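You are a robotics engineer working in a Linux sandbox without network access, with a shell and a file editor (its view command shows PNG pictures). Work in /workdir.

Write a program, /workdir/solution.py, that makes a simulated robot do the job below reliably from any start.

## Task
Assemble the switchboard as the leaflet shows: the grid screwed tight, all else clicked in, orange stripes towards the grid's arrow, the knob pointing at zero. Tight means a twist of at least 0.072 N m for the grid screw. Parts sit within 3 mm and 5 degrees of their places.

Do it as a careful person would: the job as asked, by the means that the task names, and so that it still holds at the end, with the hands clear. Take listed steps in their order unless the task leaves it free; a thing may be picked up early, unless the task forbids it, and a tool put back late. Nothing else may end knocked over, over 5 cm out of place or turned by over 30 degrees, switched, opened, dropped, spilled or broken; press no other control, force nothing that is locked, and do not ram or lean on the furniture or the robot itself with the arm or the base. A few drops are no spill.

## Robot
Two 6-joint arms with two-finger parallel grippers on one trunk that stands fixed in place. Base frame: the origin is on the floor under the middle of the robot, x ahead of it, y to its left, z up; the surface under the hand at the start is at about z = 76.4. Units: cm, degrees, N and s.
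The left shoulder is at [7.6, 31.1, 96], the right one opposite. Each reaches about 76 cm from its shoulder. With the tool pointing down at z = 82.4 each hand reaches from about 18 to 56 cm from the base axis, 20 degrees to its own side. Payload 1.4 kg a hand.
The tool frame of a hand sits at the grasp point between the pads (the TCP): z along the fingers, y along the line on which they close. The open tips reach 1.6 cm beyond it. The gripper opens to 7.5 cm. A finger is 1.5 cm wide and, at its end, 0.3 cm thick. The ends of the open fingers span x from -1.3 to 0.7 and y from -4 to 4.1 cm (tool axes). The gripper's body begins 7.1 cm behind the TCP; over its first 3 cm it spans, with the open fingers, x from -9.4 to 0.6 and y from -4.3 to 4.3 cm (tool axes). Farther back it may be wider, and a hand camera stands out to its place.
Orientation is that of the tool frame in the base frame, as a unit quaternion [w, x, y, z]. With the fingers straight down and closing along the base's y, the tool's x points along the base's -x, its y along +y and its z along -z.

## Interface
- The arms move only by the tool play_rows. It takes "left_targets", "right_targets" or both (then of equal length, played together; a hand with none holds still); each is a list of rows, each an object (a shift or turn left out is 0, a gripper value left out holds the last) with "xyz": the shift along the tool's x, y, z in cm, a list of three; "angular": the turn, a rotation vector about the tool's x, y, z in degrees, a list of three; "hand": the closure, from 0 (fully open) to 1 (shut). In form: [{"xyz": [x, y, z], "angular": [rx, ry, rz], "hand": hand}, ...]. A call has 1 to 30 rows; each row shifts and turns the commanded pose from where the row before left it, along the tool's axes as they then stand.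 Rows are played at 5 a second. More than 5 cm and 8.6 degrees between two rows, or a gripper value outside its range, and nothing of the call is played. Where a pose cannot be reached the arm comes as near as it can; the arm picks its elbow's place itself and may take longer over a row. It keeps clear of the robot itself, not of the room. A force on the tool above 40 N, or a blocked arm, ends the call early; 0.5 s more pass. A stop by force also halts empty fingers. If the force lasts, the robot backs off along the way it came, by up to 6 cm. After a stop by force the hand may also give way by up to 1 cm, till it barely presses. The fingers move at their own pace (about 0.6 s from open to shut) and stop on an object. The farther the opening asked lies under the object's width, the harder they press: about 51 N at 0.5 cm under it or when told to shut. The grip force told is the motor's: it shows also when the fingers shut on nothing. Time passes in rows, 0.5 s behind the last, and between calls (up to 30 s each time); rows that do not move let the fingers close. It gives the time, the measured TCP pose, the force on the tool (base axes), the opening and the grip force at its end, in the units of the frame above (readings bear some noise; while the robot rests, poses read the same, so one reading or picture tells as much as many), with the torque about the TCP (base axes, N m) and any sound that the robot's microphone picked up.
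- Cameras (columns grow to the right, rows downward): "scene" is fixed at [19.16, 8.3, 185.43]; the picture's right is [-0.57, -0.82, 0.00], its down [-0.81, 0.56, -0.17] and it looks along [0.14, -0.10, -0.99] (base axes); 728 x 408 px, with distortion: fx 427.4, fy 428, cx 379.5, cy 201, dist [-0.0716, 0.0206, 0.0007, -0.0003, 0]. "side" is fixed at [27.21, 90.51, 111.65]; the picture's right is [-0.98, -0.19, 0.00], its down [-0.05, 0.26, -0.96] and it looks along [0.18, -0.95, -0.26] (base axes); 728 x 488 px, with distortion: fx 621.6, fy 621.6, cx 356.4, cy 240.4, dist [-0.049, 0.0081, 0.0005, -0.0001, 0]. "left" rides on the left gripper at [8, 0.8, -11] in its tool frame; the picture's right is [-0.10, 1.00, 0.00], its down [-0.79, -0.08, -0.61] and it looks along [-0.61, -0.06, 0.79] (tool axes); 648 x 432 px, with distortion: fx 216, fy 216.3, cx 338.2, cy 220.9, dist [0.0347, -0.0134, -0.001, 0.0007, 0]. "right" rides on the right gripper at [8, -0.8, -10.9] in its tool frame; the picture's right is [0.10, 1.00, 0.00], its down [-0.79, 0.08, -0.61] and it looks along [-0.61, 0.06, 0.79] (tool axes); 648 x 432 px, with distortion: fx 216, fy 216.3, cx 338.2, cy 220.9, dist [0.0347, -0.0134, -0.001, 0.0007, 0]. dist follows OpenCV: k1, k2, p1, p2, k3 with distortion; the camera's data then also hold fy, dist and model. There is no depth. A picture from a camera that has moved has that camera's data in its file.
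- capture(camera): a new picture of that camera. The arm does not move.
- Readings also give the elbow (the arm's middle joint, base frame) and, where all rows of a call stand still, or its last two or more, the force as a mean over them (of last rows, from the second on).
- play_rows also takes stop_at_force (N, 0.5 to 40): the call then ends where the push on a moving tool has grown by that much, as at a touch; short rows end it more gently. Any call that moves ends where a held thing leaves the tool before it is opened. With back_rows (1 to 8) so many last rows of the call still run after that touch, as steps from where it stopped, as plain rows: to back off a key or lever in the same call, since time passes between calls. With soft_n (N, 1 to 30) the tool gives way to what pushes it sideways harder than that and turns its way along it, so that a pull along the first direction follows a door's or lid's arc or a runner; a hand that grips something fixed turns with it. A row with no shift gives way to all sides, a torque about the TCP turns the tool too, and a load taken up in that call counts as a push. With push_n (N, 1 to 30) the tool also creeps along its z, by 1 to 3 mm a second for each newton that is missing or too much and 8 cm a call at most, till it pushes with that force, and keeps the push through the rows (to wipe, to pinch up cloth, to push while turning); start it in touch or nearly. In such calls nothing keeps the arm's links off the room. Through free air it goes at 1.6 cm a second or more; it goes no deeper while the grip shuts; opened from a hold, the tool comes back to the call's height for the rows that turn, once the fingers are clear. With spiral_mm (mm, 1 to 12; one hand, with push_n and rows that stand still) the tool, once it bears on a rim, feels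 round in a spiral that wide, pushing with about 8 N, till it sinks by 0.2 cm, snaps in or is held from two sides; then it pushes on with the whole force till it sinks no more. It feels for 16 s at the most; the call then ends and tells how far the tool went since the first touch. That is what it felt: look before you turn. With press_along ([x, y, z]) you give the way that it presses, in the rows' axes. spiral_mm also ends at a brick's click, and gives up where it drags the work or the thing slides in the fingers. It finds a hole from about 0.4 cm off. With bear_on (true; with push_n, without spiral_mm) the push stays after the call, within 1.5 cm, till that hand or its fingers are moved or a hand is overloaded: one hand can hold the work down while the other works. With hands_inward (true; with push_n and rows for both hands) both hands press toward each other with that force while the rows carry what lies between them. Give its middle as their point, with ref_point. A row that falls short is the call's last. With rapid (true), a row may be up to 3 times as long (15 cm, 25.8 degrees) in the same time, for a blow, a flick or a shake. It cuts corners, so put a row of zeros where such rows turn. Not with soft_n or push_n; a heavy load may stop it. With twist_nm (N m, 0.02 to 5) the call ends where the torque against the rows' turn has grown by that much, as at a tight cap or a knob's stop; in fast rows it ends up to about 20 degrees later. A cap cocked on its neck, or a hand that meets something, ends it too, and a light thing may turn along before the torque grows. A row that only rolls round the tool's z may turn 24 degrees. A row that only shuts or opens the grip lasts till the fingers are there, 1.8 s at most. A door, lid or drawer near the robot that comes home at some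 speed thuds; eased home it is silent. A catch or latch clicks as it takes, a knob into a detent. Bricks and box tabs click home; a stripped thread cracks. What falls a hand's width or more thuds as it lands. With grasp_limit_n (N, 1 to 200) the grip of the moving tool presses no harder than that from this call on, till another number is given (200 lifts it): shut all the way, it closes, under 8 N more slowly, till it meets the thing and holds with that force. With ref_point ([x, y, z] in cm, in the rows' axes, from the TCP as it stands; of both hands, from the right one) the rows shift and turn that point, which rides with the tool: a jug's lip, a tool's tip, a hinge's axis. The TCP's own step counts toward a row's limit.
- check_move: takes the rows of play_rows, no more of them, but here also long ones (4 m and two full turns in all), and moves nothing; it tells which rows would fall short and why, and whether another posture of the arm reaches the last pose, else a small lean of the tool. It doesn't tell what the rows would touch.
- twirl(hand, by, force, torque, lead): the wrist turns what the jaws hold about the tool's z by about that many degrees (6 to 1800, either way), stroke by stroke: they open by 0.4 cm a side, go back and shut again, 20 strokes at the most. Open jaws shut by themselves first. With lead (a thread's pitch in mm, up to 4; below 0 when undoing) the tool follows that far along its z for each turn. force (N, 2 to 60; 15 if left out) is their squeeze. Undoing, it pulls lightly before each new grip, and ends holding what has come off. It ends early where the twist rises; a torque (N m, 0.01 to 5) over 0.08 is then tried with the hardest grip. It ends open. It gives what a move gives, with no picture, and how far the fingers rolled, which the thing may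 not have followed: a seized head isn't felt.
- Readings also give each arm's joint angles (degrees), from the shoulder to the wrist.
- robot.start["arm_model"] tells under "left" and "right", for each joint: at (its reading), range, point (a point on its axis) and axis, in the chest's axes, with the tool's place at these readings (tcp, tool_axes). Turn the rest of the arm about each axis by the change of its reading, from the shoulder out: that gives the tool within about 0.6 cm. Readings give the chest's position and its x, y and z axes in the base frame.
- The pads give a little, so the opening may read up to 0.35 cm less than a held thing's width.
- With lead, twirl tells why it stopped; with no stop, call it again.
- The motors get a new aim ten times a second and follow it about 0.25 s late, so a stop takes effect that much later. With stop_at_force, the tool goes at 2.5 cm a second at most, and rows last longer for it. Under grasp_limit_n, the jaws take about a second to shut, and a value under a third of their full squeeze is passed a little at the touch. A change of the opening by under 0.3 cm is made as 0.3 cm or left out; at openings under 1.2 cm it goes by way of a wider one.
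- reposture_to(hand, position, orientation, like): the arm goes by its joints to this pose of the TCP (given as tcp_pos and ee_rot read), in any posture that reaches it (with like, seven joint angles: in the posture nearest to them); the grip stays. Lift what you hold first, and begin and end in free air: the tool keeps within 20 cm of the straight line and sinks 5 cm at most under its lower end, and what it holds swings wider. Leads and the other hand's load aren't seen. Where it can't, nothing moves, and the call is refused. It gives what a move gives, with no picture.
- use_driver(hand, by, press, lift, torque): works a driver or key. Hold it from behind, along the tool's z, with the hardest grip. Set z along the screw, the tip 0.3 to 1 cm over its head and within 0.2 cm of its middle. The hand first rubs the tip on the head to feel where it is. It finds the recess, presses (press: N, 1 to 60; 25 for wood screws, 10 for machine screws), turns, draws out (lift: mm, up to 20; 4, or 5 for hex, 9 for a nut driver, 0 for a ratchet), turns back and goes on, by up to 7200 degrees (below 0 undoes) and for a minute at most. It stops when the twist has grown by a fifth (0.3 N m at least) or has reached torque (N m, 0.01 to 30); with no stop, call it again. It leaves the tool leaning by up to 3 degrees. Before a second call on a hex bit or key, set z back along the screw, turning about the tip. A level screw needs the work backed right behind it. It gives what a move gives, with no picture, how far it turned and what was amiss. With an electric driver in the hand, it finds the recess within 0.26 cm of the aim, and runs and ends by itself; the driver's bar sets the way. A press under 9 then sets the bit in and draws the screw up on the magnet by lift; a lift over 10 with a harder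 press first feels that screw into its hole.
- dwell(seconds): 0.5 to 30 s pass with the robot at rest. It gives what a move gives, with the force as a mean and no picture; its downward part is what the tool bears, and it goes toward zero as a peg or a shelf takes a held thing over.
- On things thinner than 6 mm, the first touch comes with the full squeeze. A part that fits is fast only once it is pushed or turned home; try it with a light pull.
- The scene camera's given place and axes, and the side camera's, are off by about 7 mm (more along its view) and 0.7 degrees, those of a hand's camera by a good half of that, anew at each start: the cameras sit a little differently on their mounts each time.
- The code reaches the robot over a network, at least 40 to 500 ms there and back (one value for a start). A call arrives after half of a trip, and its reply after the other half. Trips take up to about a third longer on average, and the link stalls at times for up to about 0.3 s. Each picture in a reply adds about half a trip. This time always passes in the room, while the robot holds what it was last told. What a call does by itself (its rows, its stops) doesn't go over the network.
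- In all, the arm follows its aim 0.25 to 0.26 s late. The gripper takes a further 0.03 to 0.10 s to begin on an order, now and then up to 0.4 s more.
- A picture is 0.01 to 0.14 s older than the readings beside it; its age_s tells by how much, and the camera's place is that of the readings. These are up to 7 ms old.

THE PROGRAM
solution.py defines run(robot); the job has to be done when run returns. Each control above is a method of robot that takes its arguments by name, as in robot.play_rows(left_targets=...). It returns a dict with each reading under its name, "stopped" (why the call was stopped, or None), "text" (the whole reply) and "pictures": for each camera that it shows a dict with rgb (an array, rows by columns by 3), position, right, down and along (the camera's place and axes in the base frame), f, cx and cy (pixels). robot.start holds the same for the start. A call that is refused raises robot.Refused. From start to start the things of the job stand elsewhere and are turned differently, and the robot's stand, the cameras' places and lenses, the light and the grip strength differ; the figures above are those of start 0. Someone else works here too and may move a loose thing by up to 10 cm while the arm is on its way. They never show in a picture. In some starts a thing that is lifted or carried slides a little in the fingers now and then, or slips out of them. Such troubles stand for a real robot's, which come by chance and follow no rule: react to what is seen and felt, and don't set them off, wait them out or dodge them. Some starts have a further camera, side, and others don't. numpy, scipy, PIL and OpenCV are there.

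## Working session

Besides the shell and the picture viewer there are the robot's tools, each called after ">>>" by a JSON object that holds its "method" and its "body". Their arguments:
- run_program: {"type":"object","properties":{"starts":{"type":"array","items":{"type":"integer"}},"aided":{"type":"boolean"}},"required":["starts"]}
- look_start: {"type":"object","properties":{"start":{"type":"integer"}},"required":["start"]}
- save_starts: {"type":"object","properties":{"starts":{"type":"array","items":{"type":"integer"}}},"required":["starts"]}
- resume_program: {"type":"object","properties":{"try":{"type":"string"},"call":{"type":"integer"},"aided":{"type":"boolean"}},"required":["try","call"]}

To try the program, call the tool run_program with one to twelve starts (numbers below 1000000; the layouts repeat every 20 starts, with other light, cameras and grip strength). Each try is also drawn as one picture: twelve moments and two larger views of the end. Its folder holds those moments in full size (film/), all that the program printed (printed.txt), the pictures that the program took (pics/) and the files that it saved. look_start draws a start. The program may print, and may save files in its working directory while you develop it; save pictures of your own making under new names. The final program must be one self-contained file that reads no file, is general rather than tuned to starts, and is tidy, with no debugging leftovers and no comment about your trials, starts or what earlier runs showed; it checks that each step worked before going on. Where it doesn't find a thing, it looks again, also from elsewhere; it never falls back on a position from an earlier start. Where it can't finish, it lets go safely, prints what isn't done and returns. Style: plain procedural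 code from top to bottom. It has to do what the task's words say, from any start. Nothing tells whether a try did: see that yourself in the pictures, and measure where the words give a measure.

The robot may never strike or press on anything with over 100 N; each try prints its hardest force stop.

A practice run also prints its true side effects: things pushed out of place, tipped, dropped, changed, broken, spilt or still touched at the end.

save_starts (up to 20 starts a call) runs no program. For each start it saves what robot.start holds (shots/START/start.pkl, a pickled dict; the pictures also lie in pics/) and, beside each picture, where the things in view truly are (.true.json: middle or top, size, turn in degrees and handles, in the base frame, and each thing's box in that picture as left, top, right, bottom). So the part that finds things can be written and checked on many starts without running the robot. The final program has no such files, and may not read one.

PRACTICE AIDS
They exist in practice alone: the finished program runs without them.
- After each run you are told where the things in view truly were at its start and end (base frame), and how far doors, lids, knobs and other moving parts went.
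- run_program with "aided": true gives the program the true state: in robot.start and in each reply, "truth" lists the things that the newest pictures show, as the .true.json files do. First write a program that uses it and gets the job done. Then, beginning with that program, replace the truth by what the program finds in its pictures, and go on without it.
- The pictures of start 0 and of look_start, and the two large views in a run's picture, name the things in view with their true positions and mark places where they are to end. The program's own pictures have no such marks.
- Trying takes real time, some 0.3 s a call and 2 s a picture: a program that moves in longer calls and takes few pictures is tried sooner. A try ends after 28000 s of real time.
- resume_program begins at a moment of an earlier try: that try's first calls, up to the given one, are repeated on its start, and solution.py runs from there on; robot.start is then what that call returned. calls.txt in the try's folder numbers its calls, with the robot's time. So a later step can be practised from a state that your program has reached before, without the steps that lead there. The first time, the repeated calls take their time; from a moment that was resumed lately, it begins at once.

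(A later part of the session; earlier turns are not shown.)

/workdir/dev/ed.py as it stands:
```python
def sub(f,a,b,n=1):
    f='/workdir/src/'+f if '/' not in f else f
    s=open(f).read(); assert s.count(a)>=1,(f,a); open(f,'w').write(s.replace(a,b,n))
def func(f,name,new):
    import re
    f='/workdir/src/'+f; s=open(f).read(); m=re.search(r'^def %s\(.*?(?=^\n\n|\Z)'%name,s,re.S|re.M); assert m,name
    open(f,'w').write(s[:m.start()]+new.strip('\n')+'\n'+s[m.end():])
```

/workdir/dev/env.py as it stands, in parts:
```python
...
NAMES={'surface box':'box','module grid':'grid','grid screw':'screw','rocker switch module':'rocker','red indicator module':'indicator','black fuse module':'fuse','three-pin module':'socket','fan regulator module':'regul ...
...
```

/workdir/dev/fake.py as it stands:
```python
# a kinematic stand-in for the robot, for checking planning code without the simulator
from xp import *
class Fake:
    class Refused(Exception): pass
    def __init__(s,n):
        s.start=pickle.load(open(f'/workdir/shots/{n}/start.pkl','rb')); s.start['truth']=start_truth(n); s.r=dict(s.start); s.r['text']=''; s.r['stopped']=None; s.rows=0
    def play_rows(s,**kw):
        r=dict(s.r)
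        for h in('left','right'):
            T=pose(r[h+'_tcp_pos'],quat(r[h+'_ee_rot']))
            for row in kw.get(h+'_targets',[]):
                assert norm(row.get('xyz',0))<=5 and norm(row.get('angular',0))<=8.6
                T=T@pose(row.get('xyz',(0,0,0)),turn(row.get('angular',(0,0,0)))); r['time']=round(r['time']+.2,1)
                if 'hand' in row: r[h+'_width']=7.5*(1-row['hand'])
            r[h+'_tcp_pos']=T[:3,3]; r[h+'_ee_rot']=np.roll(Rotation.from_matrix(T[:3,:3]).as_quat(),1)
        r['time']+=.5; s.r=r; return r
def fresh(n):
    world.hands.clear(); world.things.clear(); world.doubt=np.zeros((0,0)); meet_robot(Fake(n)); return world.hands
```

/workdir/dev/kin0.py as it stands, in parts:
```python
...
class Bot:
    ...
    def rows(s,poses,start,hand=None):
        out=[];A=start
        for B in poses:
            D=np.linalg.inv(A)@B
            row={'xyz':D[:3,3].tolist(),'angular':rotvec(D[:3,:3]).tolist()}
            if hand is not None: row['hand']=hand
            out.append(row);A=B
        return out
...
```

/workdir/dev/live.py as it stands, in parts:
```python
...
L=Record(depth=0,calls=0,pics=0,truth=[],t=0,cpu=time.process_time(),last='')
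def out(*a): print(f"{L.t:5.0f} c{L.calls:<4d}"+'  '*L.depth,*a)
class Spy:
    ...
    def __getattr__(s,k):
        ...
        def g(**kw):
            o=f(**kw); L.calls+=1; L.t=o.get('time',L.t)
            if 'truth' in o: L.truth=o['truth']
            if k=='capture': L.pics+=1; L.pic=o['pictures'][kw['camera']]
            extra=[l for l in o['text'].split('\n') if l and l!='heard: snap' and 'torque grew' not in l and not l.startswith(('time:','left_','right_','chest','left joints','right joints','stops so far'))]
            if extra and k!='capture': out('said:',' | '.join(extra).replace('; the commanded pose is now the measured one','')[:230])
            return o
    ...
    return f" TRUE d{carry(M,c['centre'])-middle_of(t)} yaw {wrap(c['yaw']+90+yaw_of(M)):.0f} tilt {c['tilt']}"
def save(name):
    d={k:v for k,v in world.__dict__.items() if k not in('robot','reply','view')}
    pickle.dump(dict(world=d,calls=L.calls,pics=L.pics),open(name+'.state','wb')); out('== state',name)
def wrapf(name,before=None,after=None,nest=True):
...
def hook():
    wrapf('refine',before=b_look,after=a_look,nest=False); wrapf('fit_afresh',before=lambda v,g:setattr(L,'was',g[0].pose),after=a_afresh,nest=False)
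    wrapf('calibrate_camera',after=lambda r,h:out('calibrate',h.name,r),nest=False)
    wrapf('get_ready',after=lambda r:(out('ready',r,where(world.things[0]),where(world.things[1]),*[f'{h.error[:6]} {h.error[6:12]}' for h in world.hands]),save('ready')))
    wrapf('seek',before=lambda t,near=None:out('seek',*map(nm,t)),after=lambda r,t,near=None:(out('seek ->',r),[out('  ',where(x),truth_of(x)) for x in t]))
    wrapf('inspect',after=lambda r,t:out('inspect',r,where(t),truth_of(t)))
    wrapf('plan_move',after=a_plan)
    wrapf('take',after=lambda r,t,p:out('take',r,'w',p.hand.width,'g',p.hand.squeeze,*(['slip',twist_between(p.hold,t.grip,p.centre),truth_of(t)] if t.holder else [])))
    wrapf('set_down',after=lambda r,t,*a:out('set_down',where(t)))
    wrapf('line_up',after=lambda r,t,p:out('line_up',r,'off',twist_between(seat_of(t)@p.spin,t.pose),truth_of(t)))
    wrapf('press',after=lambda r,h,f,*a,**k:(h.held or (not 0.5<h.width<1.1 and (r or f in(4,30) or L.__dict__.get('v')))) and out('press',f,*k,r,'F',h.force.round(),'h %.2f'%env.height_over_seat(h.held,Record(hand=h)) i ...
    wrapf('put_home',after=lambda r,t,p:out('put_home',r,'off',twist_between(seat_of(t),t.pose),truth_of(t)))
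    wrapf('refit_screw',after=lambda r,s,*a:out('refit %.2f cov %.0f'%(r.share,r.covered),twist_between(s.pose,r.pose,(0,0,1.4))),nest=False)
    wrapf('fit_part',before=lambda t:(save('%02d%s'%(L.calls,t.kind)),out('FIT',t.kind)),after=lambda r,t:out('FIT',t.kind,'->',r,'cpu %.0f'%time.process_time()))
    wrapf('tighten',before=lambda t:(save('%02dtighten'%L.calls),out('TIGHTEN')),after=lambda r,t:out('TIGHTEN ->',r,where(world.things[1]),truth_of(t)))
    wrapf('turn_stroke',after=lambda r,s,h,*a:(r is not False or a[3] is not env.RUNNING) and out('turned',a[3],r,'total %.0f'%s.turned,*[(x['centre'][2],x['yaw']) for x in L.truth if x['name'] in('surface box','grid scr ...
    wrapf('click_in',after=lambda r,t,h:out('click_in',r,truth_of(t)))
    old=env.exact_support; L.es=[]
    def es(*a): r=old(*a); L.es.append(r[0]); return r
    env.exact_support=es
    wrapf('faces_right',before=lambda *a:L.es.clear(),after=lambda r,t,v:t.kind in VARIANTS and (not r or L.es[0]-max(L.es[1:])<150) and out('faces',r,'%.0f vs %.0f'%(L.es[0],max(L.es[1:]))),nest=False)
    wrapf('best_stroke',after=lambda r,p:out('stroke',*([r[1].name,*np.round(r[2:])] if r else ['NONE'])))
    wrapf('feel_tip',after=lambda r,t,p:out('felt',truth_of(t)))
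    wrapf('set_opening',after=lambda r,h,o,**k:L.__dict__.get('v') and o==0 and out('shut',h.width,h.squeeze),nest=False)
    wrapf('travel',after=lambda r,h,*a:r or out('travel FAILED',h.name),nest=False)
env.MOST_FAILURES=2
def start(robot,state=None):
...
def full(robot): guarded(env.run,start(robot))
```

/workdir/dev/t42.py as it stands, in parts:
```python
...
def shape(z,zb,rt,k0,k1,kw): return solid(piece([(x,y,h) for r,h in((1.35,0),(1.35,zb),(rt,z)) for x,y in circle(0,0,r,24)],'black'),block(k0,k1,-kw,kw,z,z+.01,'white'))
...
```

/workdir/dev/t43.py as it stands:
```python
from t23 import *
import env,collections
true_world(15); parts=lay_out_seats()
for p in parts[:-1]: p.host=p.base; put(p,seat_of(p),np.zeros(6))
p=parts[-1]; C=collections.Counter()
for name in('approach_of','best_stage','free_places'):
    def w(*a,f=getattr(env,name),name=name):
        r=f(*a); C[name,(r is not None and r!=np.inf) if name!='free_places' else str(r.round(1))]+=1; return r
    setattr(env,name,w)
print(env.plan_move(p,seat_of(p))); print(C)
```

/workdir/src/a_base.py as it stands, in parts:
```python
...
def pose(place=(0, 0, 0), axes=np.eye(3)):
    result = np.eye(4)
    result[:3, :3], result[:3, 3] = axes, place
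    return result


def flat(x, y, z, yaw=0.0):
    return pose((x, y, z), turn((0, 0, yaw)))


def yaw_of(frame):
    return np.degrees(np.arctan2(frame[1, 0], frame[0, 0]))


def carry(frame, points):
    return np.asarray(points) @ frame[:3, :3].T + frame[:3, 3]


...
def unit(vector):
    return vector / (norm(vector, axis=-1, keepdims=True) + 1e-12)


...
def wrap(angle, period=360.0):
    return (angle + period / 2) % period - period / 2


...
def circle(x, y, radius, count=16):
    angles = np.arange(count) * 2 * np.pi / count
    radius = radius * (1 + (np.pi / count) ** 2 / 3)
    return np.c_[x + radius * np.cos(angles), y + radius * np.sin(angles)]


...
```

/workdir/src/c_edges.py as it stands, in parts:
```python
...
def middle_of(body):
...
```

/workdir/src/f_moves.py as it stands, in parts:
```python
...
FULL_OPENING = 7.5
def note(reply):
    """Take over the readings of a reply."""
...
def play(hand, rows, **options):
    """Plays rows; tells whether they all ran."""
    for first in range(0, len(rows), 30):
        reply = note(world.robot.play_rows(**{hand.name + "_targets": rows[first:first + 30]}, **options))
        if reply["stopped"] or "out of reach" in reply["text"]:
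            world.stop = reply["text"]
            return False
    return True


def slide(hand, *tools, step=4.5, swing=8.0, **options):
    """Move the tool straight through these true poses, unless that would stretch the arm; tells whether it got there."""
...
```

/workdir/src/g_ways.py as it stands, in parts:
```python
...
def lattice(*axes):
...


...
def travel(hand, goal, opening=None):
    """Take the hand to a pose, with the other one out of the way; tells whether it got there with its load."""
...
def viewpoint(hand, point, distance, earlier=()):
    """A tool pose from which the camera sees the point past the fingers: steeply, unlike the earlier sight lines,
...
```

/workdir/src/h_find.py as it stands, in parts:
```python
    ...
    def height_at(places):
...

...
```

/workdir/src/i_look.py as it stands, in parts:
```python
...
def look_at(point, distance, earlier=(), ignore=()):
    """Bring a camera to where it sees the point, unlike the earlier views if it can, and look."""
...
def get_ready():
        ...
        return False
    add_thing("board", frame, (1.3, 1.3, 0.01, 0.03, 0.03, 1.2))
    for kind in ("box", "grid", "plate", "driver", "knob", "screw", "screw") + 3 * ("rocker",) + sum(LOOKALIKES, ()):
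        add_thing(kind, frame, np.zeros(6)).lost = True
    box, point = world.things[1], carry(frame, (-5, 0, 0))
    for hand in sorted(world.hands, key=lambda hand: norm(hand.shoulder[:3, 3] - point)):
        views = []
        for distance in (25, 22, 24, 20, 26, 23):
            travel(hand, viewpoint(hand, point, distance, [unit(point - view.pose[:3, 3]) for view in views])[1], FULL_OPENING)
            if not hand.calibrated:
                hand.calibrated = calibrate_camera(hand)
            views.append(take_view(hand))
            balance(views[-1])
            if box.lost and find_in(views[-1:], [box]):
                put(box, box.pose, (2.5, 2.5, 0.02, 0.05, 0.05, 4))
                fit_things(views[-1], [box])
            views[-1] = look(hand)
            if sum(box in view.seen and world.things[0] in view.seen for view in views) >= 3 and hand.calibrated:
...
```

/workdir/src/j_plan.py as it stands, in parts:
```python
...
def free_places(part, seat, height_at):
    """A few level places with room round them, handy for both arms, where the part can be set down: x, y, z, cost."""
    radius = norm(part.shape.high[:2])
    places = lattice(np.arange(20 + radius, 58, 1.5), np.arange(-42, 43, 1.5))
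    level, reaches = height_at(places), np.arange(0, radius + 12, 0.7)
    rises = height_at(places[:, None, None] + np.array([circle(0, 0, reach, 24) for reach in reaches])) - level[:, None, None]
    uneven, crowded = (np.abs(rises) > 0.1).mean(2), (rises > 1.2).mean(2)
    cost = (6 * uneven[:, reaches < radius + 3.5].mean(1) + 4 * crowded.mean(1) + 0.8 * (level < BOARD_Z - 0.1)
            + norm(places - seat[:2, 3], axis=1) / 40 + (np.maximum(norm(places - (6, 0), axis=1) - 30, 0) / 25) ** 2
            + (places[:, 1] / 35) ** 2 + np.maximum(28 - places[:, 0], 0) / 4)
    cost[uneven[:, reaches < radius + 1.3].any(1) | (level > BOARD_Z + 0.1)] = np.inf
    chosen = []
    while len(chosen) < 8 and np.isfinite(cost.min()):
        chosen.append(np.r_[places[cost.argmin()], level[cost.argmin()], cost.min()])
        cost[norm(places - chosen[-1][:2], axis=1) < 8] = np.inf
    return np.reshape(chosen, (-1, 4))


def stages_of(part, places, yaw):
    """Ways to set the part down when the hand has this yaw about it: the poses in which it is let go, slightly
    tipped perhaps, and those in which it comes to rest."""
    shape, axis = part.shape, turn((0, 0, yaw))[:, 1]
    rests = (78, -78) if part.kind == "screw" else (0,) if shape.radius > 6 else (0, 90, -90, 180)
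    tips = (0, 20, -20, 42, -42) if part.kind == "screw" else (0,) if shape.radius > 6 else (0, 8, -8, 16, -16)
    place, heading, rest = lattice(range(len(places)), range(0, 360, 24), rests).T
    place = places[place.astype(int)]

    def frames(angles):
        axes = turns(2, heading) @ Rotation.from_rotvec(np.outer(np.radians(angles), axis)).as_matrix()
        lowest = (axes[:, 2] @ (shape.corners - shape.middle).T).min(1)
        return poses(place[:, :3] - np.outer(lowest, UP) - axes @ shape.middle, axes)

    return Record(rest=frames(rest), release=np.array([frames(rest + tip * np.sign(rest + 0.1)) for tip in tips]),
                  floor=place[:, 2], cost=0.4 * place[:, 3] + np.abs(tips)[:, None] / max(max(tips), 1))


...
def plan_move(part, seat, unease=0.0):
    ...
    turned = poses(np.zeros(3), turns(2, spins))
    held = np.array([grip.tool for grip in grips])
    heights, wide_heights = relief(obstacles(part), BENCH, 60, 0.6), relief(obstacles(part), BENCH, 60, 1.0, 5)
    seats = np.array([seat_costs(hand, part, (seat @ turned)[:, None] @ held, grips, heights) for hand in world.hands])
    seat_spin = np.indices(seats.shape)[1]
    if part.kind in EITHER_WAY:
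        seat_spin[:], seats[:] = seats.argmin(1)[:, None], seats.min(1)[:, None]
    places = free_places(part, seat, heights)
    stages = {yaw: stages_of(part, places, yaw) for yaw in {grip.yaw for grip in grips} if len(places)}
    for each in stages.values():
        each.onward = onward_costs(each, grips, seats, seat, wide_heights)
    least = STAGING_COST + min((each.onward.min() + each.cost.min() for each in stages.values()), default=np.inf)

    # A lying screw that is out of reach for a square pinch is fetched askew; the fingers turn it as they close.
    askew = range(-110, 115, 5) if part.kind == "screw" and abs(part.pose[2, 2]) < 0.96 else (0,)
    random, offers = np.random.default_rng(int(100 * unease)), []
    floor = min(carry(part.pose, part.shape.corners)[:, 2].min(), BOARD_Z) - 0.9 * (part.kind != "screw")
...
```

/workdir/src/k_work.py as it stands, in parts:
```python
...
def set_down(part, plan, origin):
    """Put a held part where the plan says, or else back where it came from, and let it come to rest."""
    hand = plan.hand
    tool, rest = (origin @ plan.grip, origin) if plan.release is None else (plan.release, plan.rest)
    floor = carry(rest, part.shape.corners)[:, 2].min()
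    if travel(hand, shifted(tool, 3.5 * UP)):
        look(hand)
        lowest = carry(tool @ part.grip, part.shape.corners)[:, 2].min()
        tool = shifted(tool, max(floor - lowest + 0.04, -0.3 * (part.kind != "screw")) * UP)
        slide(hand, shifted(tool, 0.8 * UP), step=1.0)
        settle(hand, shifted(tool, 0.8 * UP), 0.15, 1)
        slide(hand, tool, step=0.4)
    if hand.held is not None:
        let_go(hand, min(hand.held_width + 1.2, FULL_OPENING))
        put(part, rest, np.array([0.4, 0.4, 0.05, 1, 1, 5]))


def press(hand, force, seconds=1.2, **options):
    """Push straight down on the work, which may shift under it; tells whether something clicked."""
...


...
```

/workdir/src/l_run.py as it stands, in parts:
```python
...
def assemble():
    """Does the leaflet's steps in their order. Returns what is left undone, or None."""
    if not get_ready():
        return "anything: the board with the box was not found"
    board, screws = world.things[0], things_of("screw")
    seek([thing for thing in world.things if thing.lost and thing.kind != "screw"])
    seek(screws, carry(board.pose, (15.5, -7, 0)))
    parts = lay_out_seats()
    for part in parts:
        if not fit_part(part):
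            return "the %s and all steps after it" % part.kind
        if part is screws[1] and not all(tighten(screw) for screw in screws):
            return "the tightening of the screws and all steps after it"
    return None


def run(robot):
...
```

```bash
cd /workdir/dev && python - <<'E'
from ed import *
sub('j_plan.py','''    radius = norm(part.shape.high[:2])
    places = lattice(np.arange(20 + radius, 58, 1.5), np.arange(-42, 43, 1.5))
    level, reaches = height_at(places), np.arange(0, radius + 12, 0.7)
    rises = height_at(places[:, None, None] + np.array([circle(0, 0, reach, 24) for reach in reaches])) - level[:, None, None]
    uneven, crowded = (np.abs(rises) > 0.1).mean(2), (rises > 1.2).mean(2)
    cost = (6 * uneven[:, reaches < radius + 3.5].mean(1)''','''    half, ways = part.shape.high[:2], circle(0, 0, 1, 32)
    extent = 1 / np.abs(ways @ seat[:2, :2] / half).max(1) if part.shape.radius > 6 else np.full(32, norm(half))
    places = lattice(np.arange(20 + extent[0], 58, 1.5), np.arange(-42, 43, 1.5))
    level, margins = height_at(places), np.arange(-extent.max(), 12, 0.7)
    rings = np.maximum(extent + margins[:, None], 0)[..., None] * ways
    rises = height_at(places[:, None, None] + rings) - level[:, None, None]
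    uneven, crowded = (np.abs(rises) > 0.1).mean(2), (rises > 1.2).mean(2)
    cost = (6 * uneven[:, margins < 3.5].mean(1)''')
sub('j_plan.py','uneven[:, reaches < radius + 1.3]','uneven[:, margins < 1.3]')
sub('j_plan.py','''def stages_of(part, places, yaw):
    """Ways to set the part down when the hand has this yaw about it: the poses in which it is let go, slightly
    tipped perhaps, and those in which it comes to rest."""''','''def stages_of(part, seat, places, yaw):
    """Ways to set the part down when the hand has this yaw about it: the poses in which it is let go, slightly
    tipped perhaps, and those in which it comes to rest. A large part stays square to its seat."""''')
sub('j_plan.py','''    place, heading, rest = lattice(range(len(places)), range(0, 360, 24), rests).T
''','''    headings = yaw_of(seat) + np.arange(0, 360, 180 if shape.radius > 6 else 24)
    place, heading, rest = lattice(range(len(places)), headings, rests).T
''')
sub('j_plan.py','stages_of(part, places, yaw) for','stages_of(part, seat, places, yaw) for')
E
python t43.py | cut -c1-500;  (python t23.py 0 1 2 3 4 5 6 7 8 9 > /tmp/a.txt & python t23.py 10 11 12 13 14 15 16 17 18 19 > /tmp/b.txt; wait); cat /tmp/a.txt /tmp/b.txt | awk -F'|' '{s=$1" "$2; for(i=3;i<=NF;i++){n=split($i,a,":"); if(a[n]+0>3.2||$i~/!!/||gsub(/>\(/,">(",$i)>1||($i~/gri|pla/&&$i~/>\(/)) s=s" | "$i}; print s}'
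```

```text
namespace(hand=namespace(name='right', shoulder=array([[  1.  ,   0.  ,   0.  ,   5.99],
       [  0.  ,   1.  ,   0.  , -30.  ],
       [  0.  ,   0.  ,   1.  ,  95.99],
       [  0.  ,   0.  ,   0.  ,   1.  ]]), error=array([ 0.  ,  0.7 ,  0.6 ,  0.  ,  0.  ,  0.  ,  0.  ,  0.  ,  0.2 ,  0.  , -1.  ,  0.  ,  0.25, -0.1 ,  0.05,  0.7 , -0.6 ,  0.  ,  0.  ,  0.  ,  0.  ,  0.  ,  0.  ,  0.  ,  0.  ,  0.  ,
        0.  ,  0.  ,  0.  ]), slot=slice(29, 58, None), joints=array([ 8.34,  2.98, 98.06, 78.93, -0.23,  8.34]), last_read=array([[ -1.  ,   0.  ,   0.  ,  29.88],
       [  0.  ,   1.  ,   0.  , -25.79],
       [  0.  ,   0.  ,  -1.  ,  99.52],
       [  0.  ,   0.  ,   0.  ,   1.  ]]), held=None, mounts=[], parked=True, calibrated=False, read=array([[ -1.  ,   0.  ,   0.  ,  29.88],
       [  0.  ,   1.  ,   0.  , -25.79],
       [  0.  ,   0.  ,  -1.  ,  99.52],
       [  0.  ,   0.  ,   0.  ,   1.  ]]), width=7.49, squeeze=0.1, force=array([-0.6, -1. ,  0.9]), torque=array([-0.02,  0.04,  0.05]), mount=array([[  0.1 ,  -0.79,  -0.61,   8.1 ],
       [  1.  ,   0.08,   0.06,  -0.76],
       [  0.  ,  -0.61,   0.79, -10.85],
       [  0.  ,   0.  ,   0.  ,   1.  ]])), grip=array([[-0.91,  0.  ,  0.41, -4.35],
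       [ 0.  ,  1.  ,  0.  ,  8.15],
       [-0.41,  0.  , -0.91,  2.43],
       [ 0.  ,  0.  ,  0.  ,  1.  ]]), hold=array([[-0.91, -0.  , -0.41, -2.98],
       [ 0.  ,  1.  ,  0.  , -8.15],
       [ 0.41, -0.  , -0.91,  3.99],
       [ 0.  ,  0.  ,  0.  ,  1.  ]]), width=3.2, centre=array([-4.  ,  8.15,  1.4 ]), spin=array([[1., 0., 0., 0.],
       [0., 1., 0., 0.],
       [0., 0., 1., 0.],
       [0., 0., 0., 1.]]), release=array([[ -0.91,   0.  ,   0.41,  44.78],
       [  0.  ,   1.  ,   0.  , -26.35],
       [ -0.41,   0.  ,  -0.91,  79.73],
       [  0.  ,   0.  ,   0.  ,   1.  ]]), rest=array([[  1.  ,   0.  ,   0.  ,  49.12],
       [  0.  ,   1.  ,   0.  , -34.5 ],
       [  0.  ,   0.  ,   1.  ,  77.3 ],
       [  0.  ,   0.  ,   0.  ,   1.  ]]), floor=np.float64(77.2997772693634), cost=np.float64(7.324982542068339), home=np.False_, opening=np.float64(4.800000000000001), away=array([0. , 0. , 3.5]))
Counter({('best_stage', np.True_): 102, ('best_stage', False): 5, ('free_places', '[[ 47.6   9.   77.3   1.3]\n [ 28.1   0.   76.4   2.1]\n [ 28.1  -9.   76.4   2.2]\n [ 28.1   9.   76.4   2.2]\n [ 28.1 -18.   76.4   2.4]\n [ 28.1  18.   76.4   2.7]\n [ 28.1 -27.   76.4   2.7]\n [ 49.1 -34.5  77.3   2.8]]'): 1, ('approach_of', True): 1})
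0 19s | scr l36>H36:4.6 | scr r36>H36:4.7 | pla r42>H42:6.1
1 25s | fus r9>(34,-10)t90 l48>(33,22)t0 l6>H6:0.7
2 19s | gri l24>H24:3.4
3 27s | fus r0>(36,-13)t90 l42>(35,18)t0 l6>H6:0.8 | ind r2>(36,-12)t90 r54>H36:3.3
4 22s | fus l12>(30,21)t90 l48>H42:4.2
5 24s
6 29s | fus l30>(33,17)t90 l36>(35,18)t0 l6>H6:0.8 | ind r6>(33,-16)t90 r48>H42:3.8
7 21s | fus l0>(33,21)t90 l48>H42:4.0 | ind r3>(34,-25)t90 l48>(35,22)t0 l0>H0:1.1
8 27s | scr r40>(45,7)t78 l34>H44:3.9
9 23s | scr r32>H32:3.6 | fus r15>(40,19)t90 l48>(39,18)t0 l6>H6:1.0 | pla r36>H36:5.6
10 30s
11 30s | ind r13>(30,-18)t90 r42>(29,-8)t0 r0>H0:1.0
12 27s | fus r0>(36,15)t90 l48>(35,14)t0 l0>H0:1.0
13 20s | scr r36>H36:4.4 | scr r32>H32:3.5 | pla r36>H36:5.6
14 22s | fus r30>(34,17)t90 l36>(35,18)t0 l6>H6:0.8
15 23s | gri l36>H36:5.4 | pla r24>(49,-34)t0 r18>H18:1.1
16 27s | ind r4>(42,1)t90 r48>H42:3.4
17 19s | ind r0>(34,-22)t90 r48>H42:3.5
18 22s | ind r6>(48,-17)t90 r30>(32,-32)t0 r0>H0:0.9
19 30s | ind r6>(29,-16)t180 r30>(34,-21)t90 r30>(29,-16)t0 r0>H0:1.0
```

```bash
cd /workdir/dev && python - <<'E'
from ed import *
sub('f_moves.py','''        reply = note(world.robot.play_rows(**{hand.name + "_targets": rows[first:first + 30]}, **options))
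''','''        try:
            reply = note(world.robot.play_rows(**{hand.name + "_targets": rows[first:first + 30]}, **options))
        except world.robot.Refused:
            return False
''')
sub('i_look.py','''            travel(hand, viewpoint(hand, point, distance, [unit(point - view.pose[:3, 3]) for view in views])[1], FULL_OPENING)
''','''            _, tool = viewpoint(hand, point, distance, [unit(point - view.pose[:3, 3]) for view in views])
            if tool is None or not travel(hand, tool, FULL_OPENING):
                continue
''')
sub('k_work.py','''        slide(hand, tool, step=0.4)
''','''        slide(hand, tool, step=0.4)
    elif hand.held is not None:
        press(hand, 3, 6)
''')
sub('l_run.py','''            return "the tightening of the screws and all steps after it"
    return None
''','''            return "the tightening of the screws and all steps after it"
    plate = parts[-1]
    return None if plate in look_at(middle_of(plate), 24).seen else "the plate does not show in its place"
''')
sub('/workdir/dev/live.py',"def save(name):","""def audit():
    B=[x for x in L.truth if x['name']=='surface box'] or [x for x in L.truth if x['name']=='module grid']
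    if not B: return out('AUDIT no box')
    G=flat(*B[0]['centre'][:2],0,B[0]['yaw']+90); r=[]; want=dict(grid=81.1,screw=80.5,rocker=81.2,indicator=81.05,fuse=81.1,socket=80.9,regulator=81.4,knob=83.15,plate=81.8)
    for t in world.things:
        T=[x for x in L.truth if NAMES.get(x['name'])==t.kind]
        if t.kind not in want: continue
        if not T: r.append(t.kind[:3]+'?'); continue
        s=(t.base.seat@t.seat if t.kind=='knob' else t.seat)[:2,3]*(t.kind!='grid'); c=min(T,key=lambda x:norm(carry(inv(G),x['centre'])[:2]-s))
        d=carry(inv(G),c['centre'])-np.r_[s,want[t.kind]]; y=0 if t.kind=='screw' else wrap(c['yaw']-B[0]['yaw'],180 if t.kind in('fuse','indicator') else 360)
        if t.kind=='screw' and norm(d)>10: r.append('scr?')
        elif norm(d)>.17 or abs(y)>2 or c['tilt']>1: r.append(f"{t.kind} {d} yaw {y} tilt {c['tilt']}")
    out('AUDIT',*r)
def save(name):""")
sub('/workdir/dev/live.py',"    wrapf('best_stroke'","    wrapf('assemble',after=lambda r:(out('RESULT',r),hasattr(world.things[2],'seat') and audit()),nest=False)\n    wrapf('best_stroke'")
sub('/workdir/dev/live.py',"env.MOST_FAILURES=2","env.MOST_FAILURES=4")
sub('/workdir/dev/live.py',"            o=f(**kw); L.calls+=1;","""            try: o=f(**kw)
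            except s.Refused as e: out('REFUSED',str(e)[:200]); raise
            L.calls+=1;""")
E
cat > /workdir/odd <<'E'
#!/bin/bash
# odd RUN [start]: only the anomalies of a run's logs
for d in /workdir/runs/$1_start${2:-*}; do echo "== ${d##*/}"
grep -E 'False|NONE|None|said|FAILED|REFUSED|Error|File|RESULT|AUDIT|END|seek ->|faces' $d/log.txt | grep -v -E 'press [0-9]+ False|since the first touch|spiral_mm False|seek -> True|faces True|turned \(2.5, 45' | sed -E 's/ +/ /g; s/\[ /[/g; s/ \]/]/g; s/^ //' | cut -d' ' -f2- | cut -c1-${W:-150} | head -${N:-14}
done
E
chmod +x /workdir/odd; cat > /workdir/solution.py <<'E'
import sys; sys.path.insert(0,'/workdir/dev')
from live import *
def run(robot): full(robot)
E
cd /workdir
python -c "
import sys; sys.path.insert(0,'dev'); import live"; df -h /workdir | tail -1; du -sh runs
```

```text
/dev/vda        252G  3.2G   79G   4% /
1.5G	runs
```

>>> {"method": "run_program", "body": {"starts": [0,1,4,9,15,19], "aided": true}}

```text
start 0: the program ran to its end; ended at 365 s after 192 calls; force stops 0; side effects: none; picture: runs/033_start0/film.png
truly, at the start (base frame, cm): surface box middle [44.5, 7.0, 79.1], turned -90.0 degrees; module grid middle [58.0, 31.5, 78.8], turned -90.0 degrees; grid screw middle [63.5, 2.2, 78.1], turned -90.0 degrees; grid screw middle [63.5, -2.2, 78.1], turned -90.0 degrees; rocker switch module middle [43.0, 22.0, 79.0], turned -90.0 degrees; rocker switch module middle [43.0, 27.8, 79.0], turned -90.0 degrees; rocker switch module middle [43.0, 33.6, 79.0], turned -90.0 degrees; rocker switch module middle [43.0, 39.4, 79.0], turned -90.0 degrees; red indicator module middle [32.1, -28.2, 78.3], turned 180.0 degrees; black fuse module middle [38.6, -22.4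, 78.5], turned -3.0 degrees; three-pin module middle [28.7, -17.8, 77.8], turned 57.0 degrees; fan regulator module middle [46.2, -22.0, 79.1], turned -90.0 degrees; regulator knob middle [46.6, -14.4, 78.1], turned -170.0 degrees; face plate middle [58.5, -18.5, 78.7], turned -90.0 degrees; yellow t-shirt middle [37.6, -57.8, 77.5], its own corners (two of the hem, then the upper outer ends) [[48.6, -55.0, 77.7], [48.5, -62.5, 77.2], [40.6, -64.4, 77.3], [40.6, -51.4, 77.5]], the middle of its top edge [48.8, -57.3, 77.3], 29% lying open; right tool box catch middle [63.8, -57.7, 89.6], turned to 0.0 degrees (shut 0.0, open 100.0)
truly, at the end (base frame, cm): surface box middle [44.2, 6.9, 79.1], turned -91.0 degrees; module grid middle [44.1, 7.0, 81.1], turned -91.0 degrees; grid screw middle [63.5, 2.2, 78.1], turned -90.0 degrees; grid screw middle [63.5, -2.2, 78.1], turned -90.0 degrees; rocker switch module middle [43.0, 22.0, 79.0], turned -90.0 degrees; rocker switch module middle [43.0, 27.8, 79.0], turned -90.0 degrees; rocker switch module middle [43.0, 33.6, 79.0], turned -90.0 degrees; rocker switch module middle [43.0, 39.4, 79.0], turned -90.0 degrees; red indicator module middle [32.1, -28.2, 78.3], turned 180.0 degrees; black fuse module middle [38.6, -22.4, 78.5], turned -3.0 degrees; three-pin module middle [28.7, -17.8, 77.8], turned 57.0 degrees; fan regulator module middle [46.2, -22.0, 79.1], turned -90.0 degrees; regulator knob middle [46.6, -14.4, 78.1], turned -170.0 degrees; face plate middle [58.5, -18.5, 78.7], turned -90.0 degrees; yellow t-shirt middle [37.6, -57.8, 77.5], its own corners (two of the hem, then the upper outer ends) [[48.6, -55.0, 77.7], [48.5, -62.5, 77.2], [40.6, -64.4, 77.3], [40.6, -51.4, 77.5]], the middle of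 its top edge [48.8, -57.3, 77.3], 29% lying open; right tool box catch middle [63.8, -57.7, 89.6], turned to 0.0 degrees (shut 0.0, open 100.0)
truly, parts that move: right tool box catch turns from 0 (shut) to 100 (open) degrees: 0 at the start, 0 to 0 on the way, 0 at the end

start 1: the program ran to its end; ended at 402 s after 155 calls; force stops 0; side effects: none; picture: runs/033_start1/film.png
truly, at the start (base frame, cm): surface box middle [39.5, 7.0, 79.1], turned -90.0 degrees; module grid middle [53.0, 31.5, 78.8], turned -90.0 degrees; grid screw middle [63.3, 3.8, 76.7], turned 156.0 degrees; grid screw middle [58.5, -2.2, 78.1], turned -90.0 degrees; rocker switch module middle [38.0, 22.0, 79.0], turned -90.0 degrees; rocker switch module middle [38.0, 27.8, 79.0], turned -90.0 degrees; rocker switch module middle [38.0, 33.6, 79.0], turned -90.0 degrees; rocker switch module middle [38.0, 39.4, 79.0], turned -90.0 degrees; red indicator module middle [39.6, -28.4, 78.5], turned -123.0 degrees; black fuse module middle [26.7, -20.5, 78.2], turned -180.0 degrees; three-pin module middle [24.6, -12.2, 77.8], turned 7.0 degrees; fan regulator module middle [41.2, -22.0, 79.1], turned -90.0 degrees; regulator knob middle [41.0, -10.5, 78.1], turned -90.0 degrees; face plate middle [53.5, -18.5, 78.7], turned -90.0 degrees; switchboard kit board middle [45.0, 7.0, 77.2], turned -90.0 degrees; cross screwdriver middle [52.5, 7.0, 78.8], turned -90.0 degrees
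truly, at the end (base frame, cm): surface box middle [39.4, 7.0, 79.1], turned -90.0 degrees; module grid middle [39.4, 7.1, 81.1], turned -90.0 degrees; grid screw middle [63.3, 3.8, 76.7], turned 156.0 degrees; grid screw middle [58.5, -2.2, 78.1], turned -90.0 degrees; rocker switch module middle [38.0, 22.0, 79.0], turned -90.0 degrees; rocker switch module middle [38.0, 27.8, 79.0], turned -90.0 degrees; rocker switch module middle [38.0, 33.6, 79.0], turned -90.0 degrees; rocker switch module middle [38.0, 39.4, 79.0], turned -90.0 degrees; red indicator module middle [39.6, -28.4, 78.5], turned -123.0 degrees; black fuse module middle [26.7, -20.5, 78.2], turned -180.0 degrees; three-pin module middle [24.6, -12.2, 77.8], turned 7.0 degrees; fan regulator module middle [41.2, -22.0, 79.1], turned -90.0 degrees; regulator knob middle [41.0, -10.5, 78.1], turned -90.0 degrees; face plate middle [53.5, -18.5, 78.7], turned -90.0 degrees; yellow t-shirt middle [32.7, -57.7, 77.5], its own corners (two of the hem, then the upper outer ends) [[43.6, -55.0, 77.7], [43.5, -62.5, 77.2], [35.6, -64.4, 77.3], [35.6, -51.4, 77.5]], the middle of its top edge [43.8, -57.3, 77.3], 29% lying open; right tool box catch middle [58.8, -57.7, 89.6], turned to 0.0 degrees (shut 0.0, open 100.0)
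truly, parts that move: right tool box catch turns from 0 (shut) to 100 (open) degrees: 0 at the start, 0 to 0 on the way, 0 at the end

start 4: the program ran to its end; ended at 214 s after 118 calls; force stops 0; side effects: none; picture: runs/033_start4/film.png
truly, at the start (base frame, cm): surface box middle [34.8, 7.4, 79.1], turned -90.0 degrees; module grid middle [48.1, 32.0, 78.8], turned -90.0 degrees; grid screw middle [53.9, 2.7, 78.1], turned -90.0 degrees; grid screw middle [53.9, -1.7, 78.1], turned -90.0 degrees; rocker switch module middle [33.2, 22.3, 79.0], turned -90.0 degrees; rocker switch module middle [33.2, 28.1, 79.0], turned -90.0 degrees; rocker switch module middle [33.1, 33.9, 79.0], turned -90.0 degrees; rocker switch module middle [33.1, 39.7, 79.0], turned -90.0 degrees; red indicator module middle [19.9, -7.5, 77.6], turned 25.0 degrees; black fuse module middle [19.6, -15.1, 77.6], turned -155.0 degrees; three-pin module middle [18.4, -24.4, 77.8], turned 91.0 degrees; fan regulator module middle [36.8, -21.6, 79.1], turned -90.0 degrees; regulator knob middle [26.0, -15.6, 78.1], turned 100.0 degrees; face plate middle [49.1, -18.0, 78.7], turned -90.0 degrees; switchboard kit board middle [40.3, 7.4, 77.2], turned -90.0 degrees; cross screwdriver middle [47.8, 7.4, 78.8], turned -89.0 degrees
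truly, at the end (base frame, cm): surface box middle [34.8, 7.4, 79.1], turned -90.0 degrees; module grid middle [34.9, 7.5, 81.1], turned -90.0 degrees; grid screw middle [53.9, 2.7, 78.1], turned -90.0 degrees; grid screw middle [53.9, -1.7, 78.1], turned -90.0 degrees; rocker switch module middle [33.2, 22.3, 79.0], turned -90.0 degrees; rocker switch module middle [33.2, 28.1, 79.0], turned -90.0 degrees; rocker switch module middle [33.1, 33.9, 79.0], turned -90.0 degrees; rocker switch module middle [33.1, 39.7, 79.0], turned -90.0 degrees; red indicator module middle [19.9, -7.5, 77.6], turned 25.0 degrees; black fuse module middle [19.6, -15.1, 77.6], turned -155.0 degrees; three-pin module middle [18.4, -24.4, 77.8], turned 91.0 degrees; fan regulator module middle [36.8, -21.6, 79.1], turned -90.0 degrees; regulator knob middle [26.0, -15.6, 78.1], turned 100.0 degrees; face plate middle [49.1, -18.0, 78.7], turned -90.0 degrees; yellow t-shirt middle [27.7, -57.7, 77.5], its own corners (two of the hem, then the upper outer ends) [[38.6, -55.0, 77.7], [38.5, -62.5, 77.2], [30.6, -64.4, 77.3], [30.6, -51.4, 77.5]], the middle of its top edge [38.8, -57.3, 77.3], 29% lying open; right tool box catch middle [53.8, -57.7, 89.6], turned to 0.0 degrees (shut 0.0, open 100.0)
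truly, parts that move: right tool box catch turns from 0 (shut) to 100 (open) degrees: 0 at the start, 0 to 0 on the way, 0 at the end

start 9: the program ran to its end; ended at 460 s after 235 calls; force stops 0; side effects: none; picture: runs/033_start9/film.png
truly, at the start (base frame, cm): surface box middle [44.5, 2.0, 79.1], turned -90.0 degrees; module grid middle [58.0, 26.5, 78.8], turned -90.0 degrees; grid screw middle [67.3, -4.6, 77.2], turned -45.0 degrees; grid screw middle [63.5, -7.2, 78.1], turned -90.0 degrees; rocker switch module middle [43.0, 17.0, 79.0], turned -90.0 degrees; rocker switch module middle [43.0, 22.8, 79.0], turned -90.0 degrees; rocker switch module middle [43.0, 28.6, 79.0], turned -90.0 degrees; rocker switch module middle [43.0, 34.4, 79.0], turned -90.0 degrees; red indicator module middle [37.1, -23.6, 78.5], turned 84.0 degrees; black fuse module middle [31.2, -29.7, 78.2], turned -180.0 degrees; three-pin module middle [30.0, -20.2, 77.8], turned -80.0 degrees; fan regulator module middle [45.6, -24.6, 79.1], turned 81.0 degrees; regulator knob middle [39.8, -13.9, 78.1], turned -154.0 degrees; face plate middle [58.5, -23.5, 78.7], turned -90.0 degrees; switchboard kit board middle [50.0, 2.0, 77.2], turned -90.0 degrees; cross screwdriver middle [57.5, 1.9, 78.8], turned -90.0 degrees
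truly, at the end (base frame, cm): surface box middle [44.5, 2.0, 79.1], turned -90.0 degrees; module grid middle [44.5, 2.1, 81.1], turned -90.0 degrees; grid screw middle [67.3, -4.6, 77.2], turned -45.0 degrees; grid screw middle [63.5, -7.2, 78.1], turned -90.0 degrees; rocker switch module middle [43.0, 17.0, 79.0], turned -90.0 degrees; rocker switch module middle [43.0, 22.8, 79.0], turned -90.0 degrees; rocker switch module middle [43.0, 28.6, 79.0], turned -90.0 degrees; rocker switch module middle [43.0, 34.4, 79.0], turned -90.0 degrees; red indicator module middle [37.1, -23.6, 78.5], turned 84.0 degrees; black fuse module middle [31.2, -29.7, 78.2], turned -180.0 degrees; three-pin module middle [30.0, -20.2, 77.8], turned -80.0 degrees; fan regulator module middle [45.6, -24.6, 79.1], turned 81.0 degrees; regulator knob middle [39.8, -13.9, 78.1], turned -154.0 degrees; face plate middle [58.5, -23.5, 78.7], turned -90.0 degrees; yellow t-shirt middle [37.6, -62.8, 77.5], its own corners (two of the hem, then the upper outer ends) [[48.6, -60.0, 77.7], [48.5, -67.5, 77.2], [40.6, -69.4, 77.3], [40.6, -56.4, 77.5]], the middle of its top edge [48.8, -62.3, 77.3], 29% lying open
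truly, parts that move: right tool box catch turns from 0 (shut) to 100 (open) degrees: 0 at the start, 0 to 0 on the way, 0 at the end

start 15: the program ran to its end; ended at 237 s after 131 calls; force stops 0; side effects: none; picture: runs/033_start15/film.png
truly, at the start (base frame, cm): surface box middle [49.5, -13.0, 79.1], turned -90.0 degrees; module grid middle [63.0, 11.5, 78.8], turned -90.0 degrees; grid screw middle [71.7, -17.4, 77.6], turned 55.0 degrees; grid screw middle [67.9, -26.5, 77.6], turned -89.0 degrees; rocker switch module middle [48.0, 2.0, 79.0], turned -90.0 degrees; rocker switch module middle [48.0, 7.8, 79.0], turned -90.0 degrees; rocker switch module middle [48.0, 13.6, 79.0], turned -90.0 degrees; rocker switch module middle [48.0, 19.4, 79.0], turned -90.0 degrees; red indicator module middle [38.7, -43.7, 78.5], turned 179.0 degrees; black fuse module middle [49.9, -37.2, 78.5], turned 76.0 degrees; three-pin module middle [34.8, -33.0, 77.8], turned 2.0 degrees; fan regulator module middle [50.6, -45.1, 79.1], turned 78.0 degrees; regulator knob middle [51.2, -28.4, 78.1], turned -115.0 degrees; face plate middle [63.5, -38.5, 78.7], turned -90.0 degrees; switchboard kit board middle [55.0, -13.0, 77.2], turned -90.0 degrees; cross screwdriver middle [62.5, -13.1, 78.8], turned -90.0 degrees
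truly, at the end (base frame, cm): surface box middle [49.5, -13.0, 79.1], turned -90.0 degrees; module grid middle [49.6, -13.1, 81.1], turned -90.0 degrees; grid screw middle [71.7, -17.4, 77.6], turned 55.0 degrees; grid screw middle [67.9, -26.5, 77.6], turned -89.0 degrees; rocker switch module middle [48.0, 2.0, 79.0], turned -90.0 degrees; rocker switch module middle [48.0, 7.8, 79.0], turned -90.0 degrees; rocker switch module middle [48.0, 13.6, 79.0], turned -90.0 degrees; rocker switch module middle [48.0, 19.4, 79.0], turned -90.0 degrees; red indicator module middle [38.7, -43.7, 78.5], turned 179.0 degrees; black fuse module middle [49.9, -37.2, 78.5], turned 76.0 degrees; three-pin module middle [34.8, -33.0, 77.8], turned 2.0 degrees; fan regulator module middle [50.6, -45.1, 79.1], turned 78.0 degrees; regulator knob middle [51.2, -28.4, 78.1], turned -115.0 degrees; face plate middle [63.5, -38.5, 78.7], turned -90.0 degrees; switchboard kit board middle [55.0, -13.0, 77.2], turned -90.0 degrees

start 19: the program ran to its end; ended at 263 s after 115 calls; force stops 0; side effects: none; picture: runs/033_start19/film.png
truly, at the start (base frame, cm): surface box middle [33.2, 7.7, 79.1], turned -88.0 degrees; module grid middle [46.0, 32.6, 78.8], turned -88.0 degrees; grid screw middle [56.4, 3.6, 77.2], turned 74.0 degrees; grid screw middle [57.7, -1.9, 76.7], turned -49.0 degrees; rocker switch module middle [31.3, 22.7, 79.0], turned -88.0 degrees; rocker switch module middle [31.1, 28.5, 79.0], turned -88.0 degrees; rocker switch module middle [31.0, 34.3, 79.0], turned -88.0 degrees; rocker switch module middle [30.8, 40.1, 79.0], turned -88.0 degrees; red indicator module middle [19.1, -22.4, 77.9], turned 172.0 degrees; black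 fuse module middle [34.8, -18.4, 78.5], turned 40.0 degrees; three-pin module middle [30.8, -28.3, 78.7], turned -16.0 degrees; fan regulator module middle [34.6, -10.4, 79.1], turned 24.0 degrees; regulator knob middle [26.5, -6.5, 78.1], turned 44.0 degrees; face plate middle [47.9, -17.4, 78.7], turned -88.0 degrees; switchboard kit board middle [38.7, 7.9, 77.2], turned -88.0 degrees; cross screwdriver middle [46.2, 8.0, 78.8], turned -88.0 degrees
truly, at the end (base frame, cm): surface box middle [33.0, 7.5, 79.1], turned -89.0 degrees; module grid middle [33.0, 7.4, 81.1], turned -89.0 degrees; grid screw middle [56.4, 3.6, 77.2], turned 74.0 degrees; grid screw middle [57.7, -1.9, 76.7], turned -49.0 degrees; rocker switch module middle [31.3, 22.7, 79.0], turned -88.0 degrees; rocker switch module middle [31.1, 28.5, 79.0], turned -88.0 degrees; rocker switch module middle [31.0, 34.3, 79.0], turned -88.0 degrees; rocker switch module middle [30.8, 40.1, 79.0], turned -88.0 degrees; red indicator module middle [19.1, -22.4, 77.9], turned 172.0 degrees; black fuse module middle [34.8, -18.4, 78.5], turned 40.0 degrees; three-pin module middle [30.8, -28.3, 78.7], turned -16.0 degrees; fan regulator module middle [29.5, -12.5, 79.1], turned 25.0 degrees; regulator knob middle [26.5, -6.5, 78.1], turned 44.0 degrees; face plate middle [47.9, -17.4, 78.7], turned -88.0 degrees; yellow t-shirt middle [27.6, -57.8, 77.5], its own corners (two of the hem, then the upper outer ends) [[38.6, -55.0, 77.7], [38.5, -62.5, 77.2], [30.6, -64.4, 77.3], [30.6, -51.4, 77.5]], the middle of its top edge [38.8, -57.3, 77.3], 29% lying open; right tool box catch middle [53.8, -57.7, 89.6], turned to 0.0 degrees (shut 0.0, open 100.0)
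truly, parts that move: right tool box catch turns from 0 (shut) to 100 (open) degrees: 0 at the start, 0 to 0 on the way, 0 at the end
```

```bash
cd /workdir && ./odd 033
```

```text
== 033_start0
c87 said: left hand out of reach, approached as far as the arm can: row 2 (row 2: joint 4 at its end (1 is at the shoulder); short by 0.7 cm and 2.0 d
c88 said: left hand out of reach, approached as far as the arm can: row 1 (row 1: joint 4 at its end (1 is at the shoulder); short by 0.7 cm and 0.0 d
c89 said: left hand out of reach, approached as far as the arm can: row 1 (row 1: joint 4 at its end (1 is at the shoulder); short by 0.8 cm and 0.0 d
c89 travel FAILED left
c89 line_up False off [13.56 24.52 5.6 0.21 -2.71 1.95] TRUE d[-0.06 0.09 -0.03] yaw 2 tilt 4
c89 put_home False off [13.56 24.52 5.6 0.21 -2.71 1.95] TRUE d[-0.06 0.09 -0.03] yaw 2 tilt 4
c114 said: left hand out of reach, approached as far as the arm can: row 2 (row 2: joint 4 at its end (1 is at the shoulder); short by 1.5 cm and 3.0 
c115 said: left hand out of reach, approached as far as the arm can: row 1 (row 1: joint 4 at its end (1 is at the shoulder); short by 1.7 cm and 5.0 
c116 said: left hand out of reach, approached as far as the arm can: row 7 (row 7: joint 4 at its end (1 is at the shoulder); short by 1.0 cm and 0.0 
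c116 travel FAILED left
c116 line_up False off [2.02 3.71 5.23 -1.28 2.89 0.49] TRUE d[0.17 -0.03 0.01] yaw 0 tilt 3
c116 put_home False off [2.02 3.71 5.23 -1.28 2.89 0.49] TRUE d[0.17 -0.03 0.01] yaw 0 tilt 3
c167 inspect False screw[66.2, -12.0, 79.9] yaw 106 tilt 79 TRUE d[-2.93 9.73 -1.35] yaw 1 tilt 0
c175 inspect False screw[63.2, -12.0, 79.9] yaw 12 tilt 78 TRUE d[0.09 9.78 -1.32] yaw 1 tilt 0
== 033_start1
c122 inspect False screw[60.0, -12.3, 79.0] yaw 30 tilt 75 TRUE d[-1.99 9.62 -1.26] yaw -1 tilt 0
c142 inspect False screw[59.9, -22.0, 79.0] yaw -173 tilt 75 TRUE d[-1.94 19.2 -1.24] yaw -1 tilt 0
c146 inspect False screw[59.9, -22.0, 79.0] yaw -173 tilt 75 TRUE d[-1.93 19.24 -1.23] yaw -1 tilt 0
c154 inspect False screw[51.8, -18.1, 78.9] yaw -81 tilt 79 TRUE d[6.23 15.42 -1.12] yaw -0 tilt 0
c154 FIT screw -> False cpu 138
c154 RESULT the screw and all steps after it
c154 AUDIT plate [14.1 -25.5 -3.1] yaw 0.0 tilt 0 knob [5.5 -13.6 -5.05] yaw 0.0 tilt 0 scr? scr? rocker [-5.3 12.4 -2.2] yaw 0.0 tilt 0 rocker [-5.3 
c155 END cpu 138 pics 70
== 033_start15
c98 take False w 1.68 g 0.1
c107 take False w 2.38 g 0.0
c114 take False w 1.72 g 0.0
c122 take False w 1.25 g 0.0
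c130 take False w 2.41 g 0.0
c130 FIT screw -> False cpu 82
c130 RESULT the screw and all steps after it
c130 AUDIT plate [14. -25.5 -3.1] yaw 0.0 tilt 0 knob [5.6 -11.5 -5.05] yaw -25.0 tilt 0 scr? scr? rocker [-5.4 12.4 -2.2] yaw 0.0 tilt 0 rocker [-5.4
c131 END cpu 82 pics 52
== 033_start19
c92 take False w 2.39 g 0.0
c101 take False w 2.39 g 0.1
c105 inspect False screw[47.1, -8.7, 79.8] yaw 102 tilt 78 TRUE d[10.45 6.52 -2.67] yaw 41 tilt 78
c114 inspect False screw[41.1, -11.0, 79.8] yaw -27 tilt 79 TRUE d[16.46 8.85 -2.63] yaw 41 tilt 78
c114 FIT screw -> False cpu 74
c114 RESULT the screw and all steps after it
c114 AUDIT plate [14.46 -25.16 -3.1] yaw 1.0 tilt 0 knob [-2.84 -9.98 -5.05] yaw 133.0 tilt 0 scr? scr? rocker [-5.33 12.63 -2.2] yaw 1.0 tilt 0 rocke
c115 END cpu 74 pics 47
== 033_start4
c93 take False w 2.38 g 0.0
c97 inspect False screw[50.1, -17.6, 79.9] yaw -84 tilt 76 TRUE d[4.32 15.33 -2.21] yaw 0 tilt 0
c105 inspect False screw[59.6, -11.6, 76.8] yaw -94 tilt 82 TRUE d[-5.4 9.14 1.03] yaw -0 tilt 0
c109 inspect False screw[59.6, -11.6, 76.8] yaw -94 tilt 82 TRUE d[-5.44 9.18 1.02] yaw -0 tilt 0
c117 inspect False screw[43.5, -10.9, 79.6] yaw -104 tilt 73 TRUE d[10.67 8.58 -1.84] yaw -0 tilt 0
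c117 FIT screw -> False cpu 73
c117 RESULT the screw and all steps after it
c117 AUDIT plate [14.3 -25.4 -3.1] yaw 0.0 tilt 0 knob [-4.9 -19.1 -5.05] yaw -170.0 tilt 0 scr? scr? rocker [-5.5 17.5 -2.2] yaw 0.0 tilt 0 rocker [-
c118 END cpu 73 pics 53
== 033_start9
c88 line_up False off [0. -2.63 3.47 0.1 0.3 -0.32] 
c88 put_home False off [0. -2.63 3.47 0.1 0.3 -0.32] 
c123 line_up False off [0.04 0.16 0.87 0.17 -0.11 0.25] 
c123 put_home False off [0.04 0.16 0.87 0.17 -0.11 0.25] 
c152 said: left hand out of reach, approached as far as the arm can: row 2 (row 2: joint 4 at its end (1 is at the shoulder); short by 0.7 cm and 2.0 
c153 said: left hand out of reach, approached as far as the arm can: row 1 (row 1: joint 4 at its end (1 is at the shoulder); short by 0.7 cm and 1.0 
c154 said: left hand out of reach, approached as far as the arm can: row 1 (row 1: joint 4 at its end (1 is at the shoulder); short by 1.8 cm and 6.0 
c154 travel FAILED left
c154 line_up False off [12.32 25.45 2.83 0.6 1.36 -2.12] TRUE d[1.03 -0.27 0.87] yaw -2 tilt 1
c154 put_home False off [12.32 25.45 2.83 0.6 1.36 -2.12] TRUE d[1.03 -0.27 0.87] yaw -2 tilt 1
c201 inspect False screw[61.0, -32.7, 80.7] yaw 179 tilt 180 TRUE d[2.65 25.72 -1.98] yaw 0 tilt 0
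c222 inspect False screw[47.4, 6.6, 78.2] yaw 101 tilt 77 TRUE d[16.29 -13.62 0.51] yaw 0 tilt 0
c226 inspect False screw[47.4, 6.6, 78.2] yaw 101 tilt 77 TRUE d[16.29 -13.62 0.51] yaw 0 tilt 0
c234 inspect False screw[54.0, 32.9, 78.1] yaw 24 tilt 112 TRUE d[13.49 -37.35 -0.21] yaw 45 tilt 30
```

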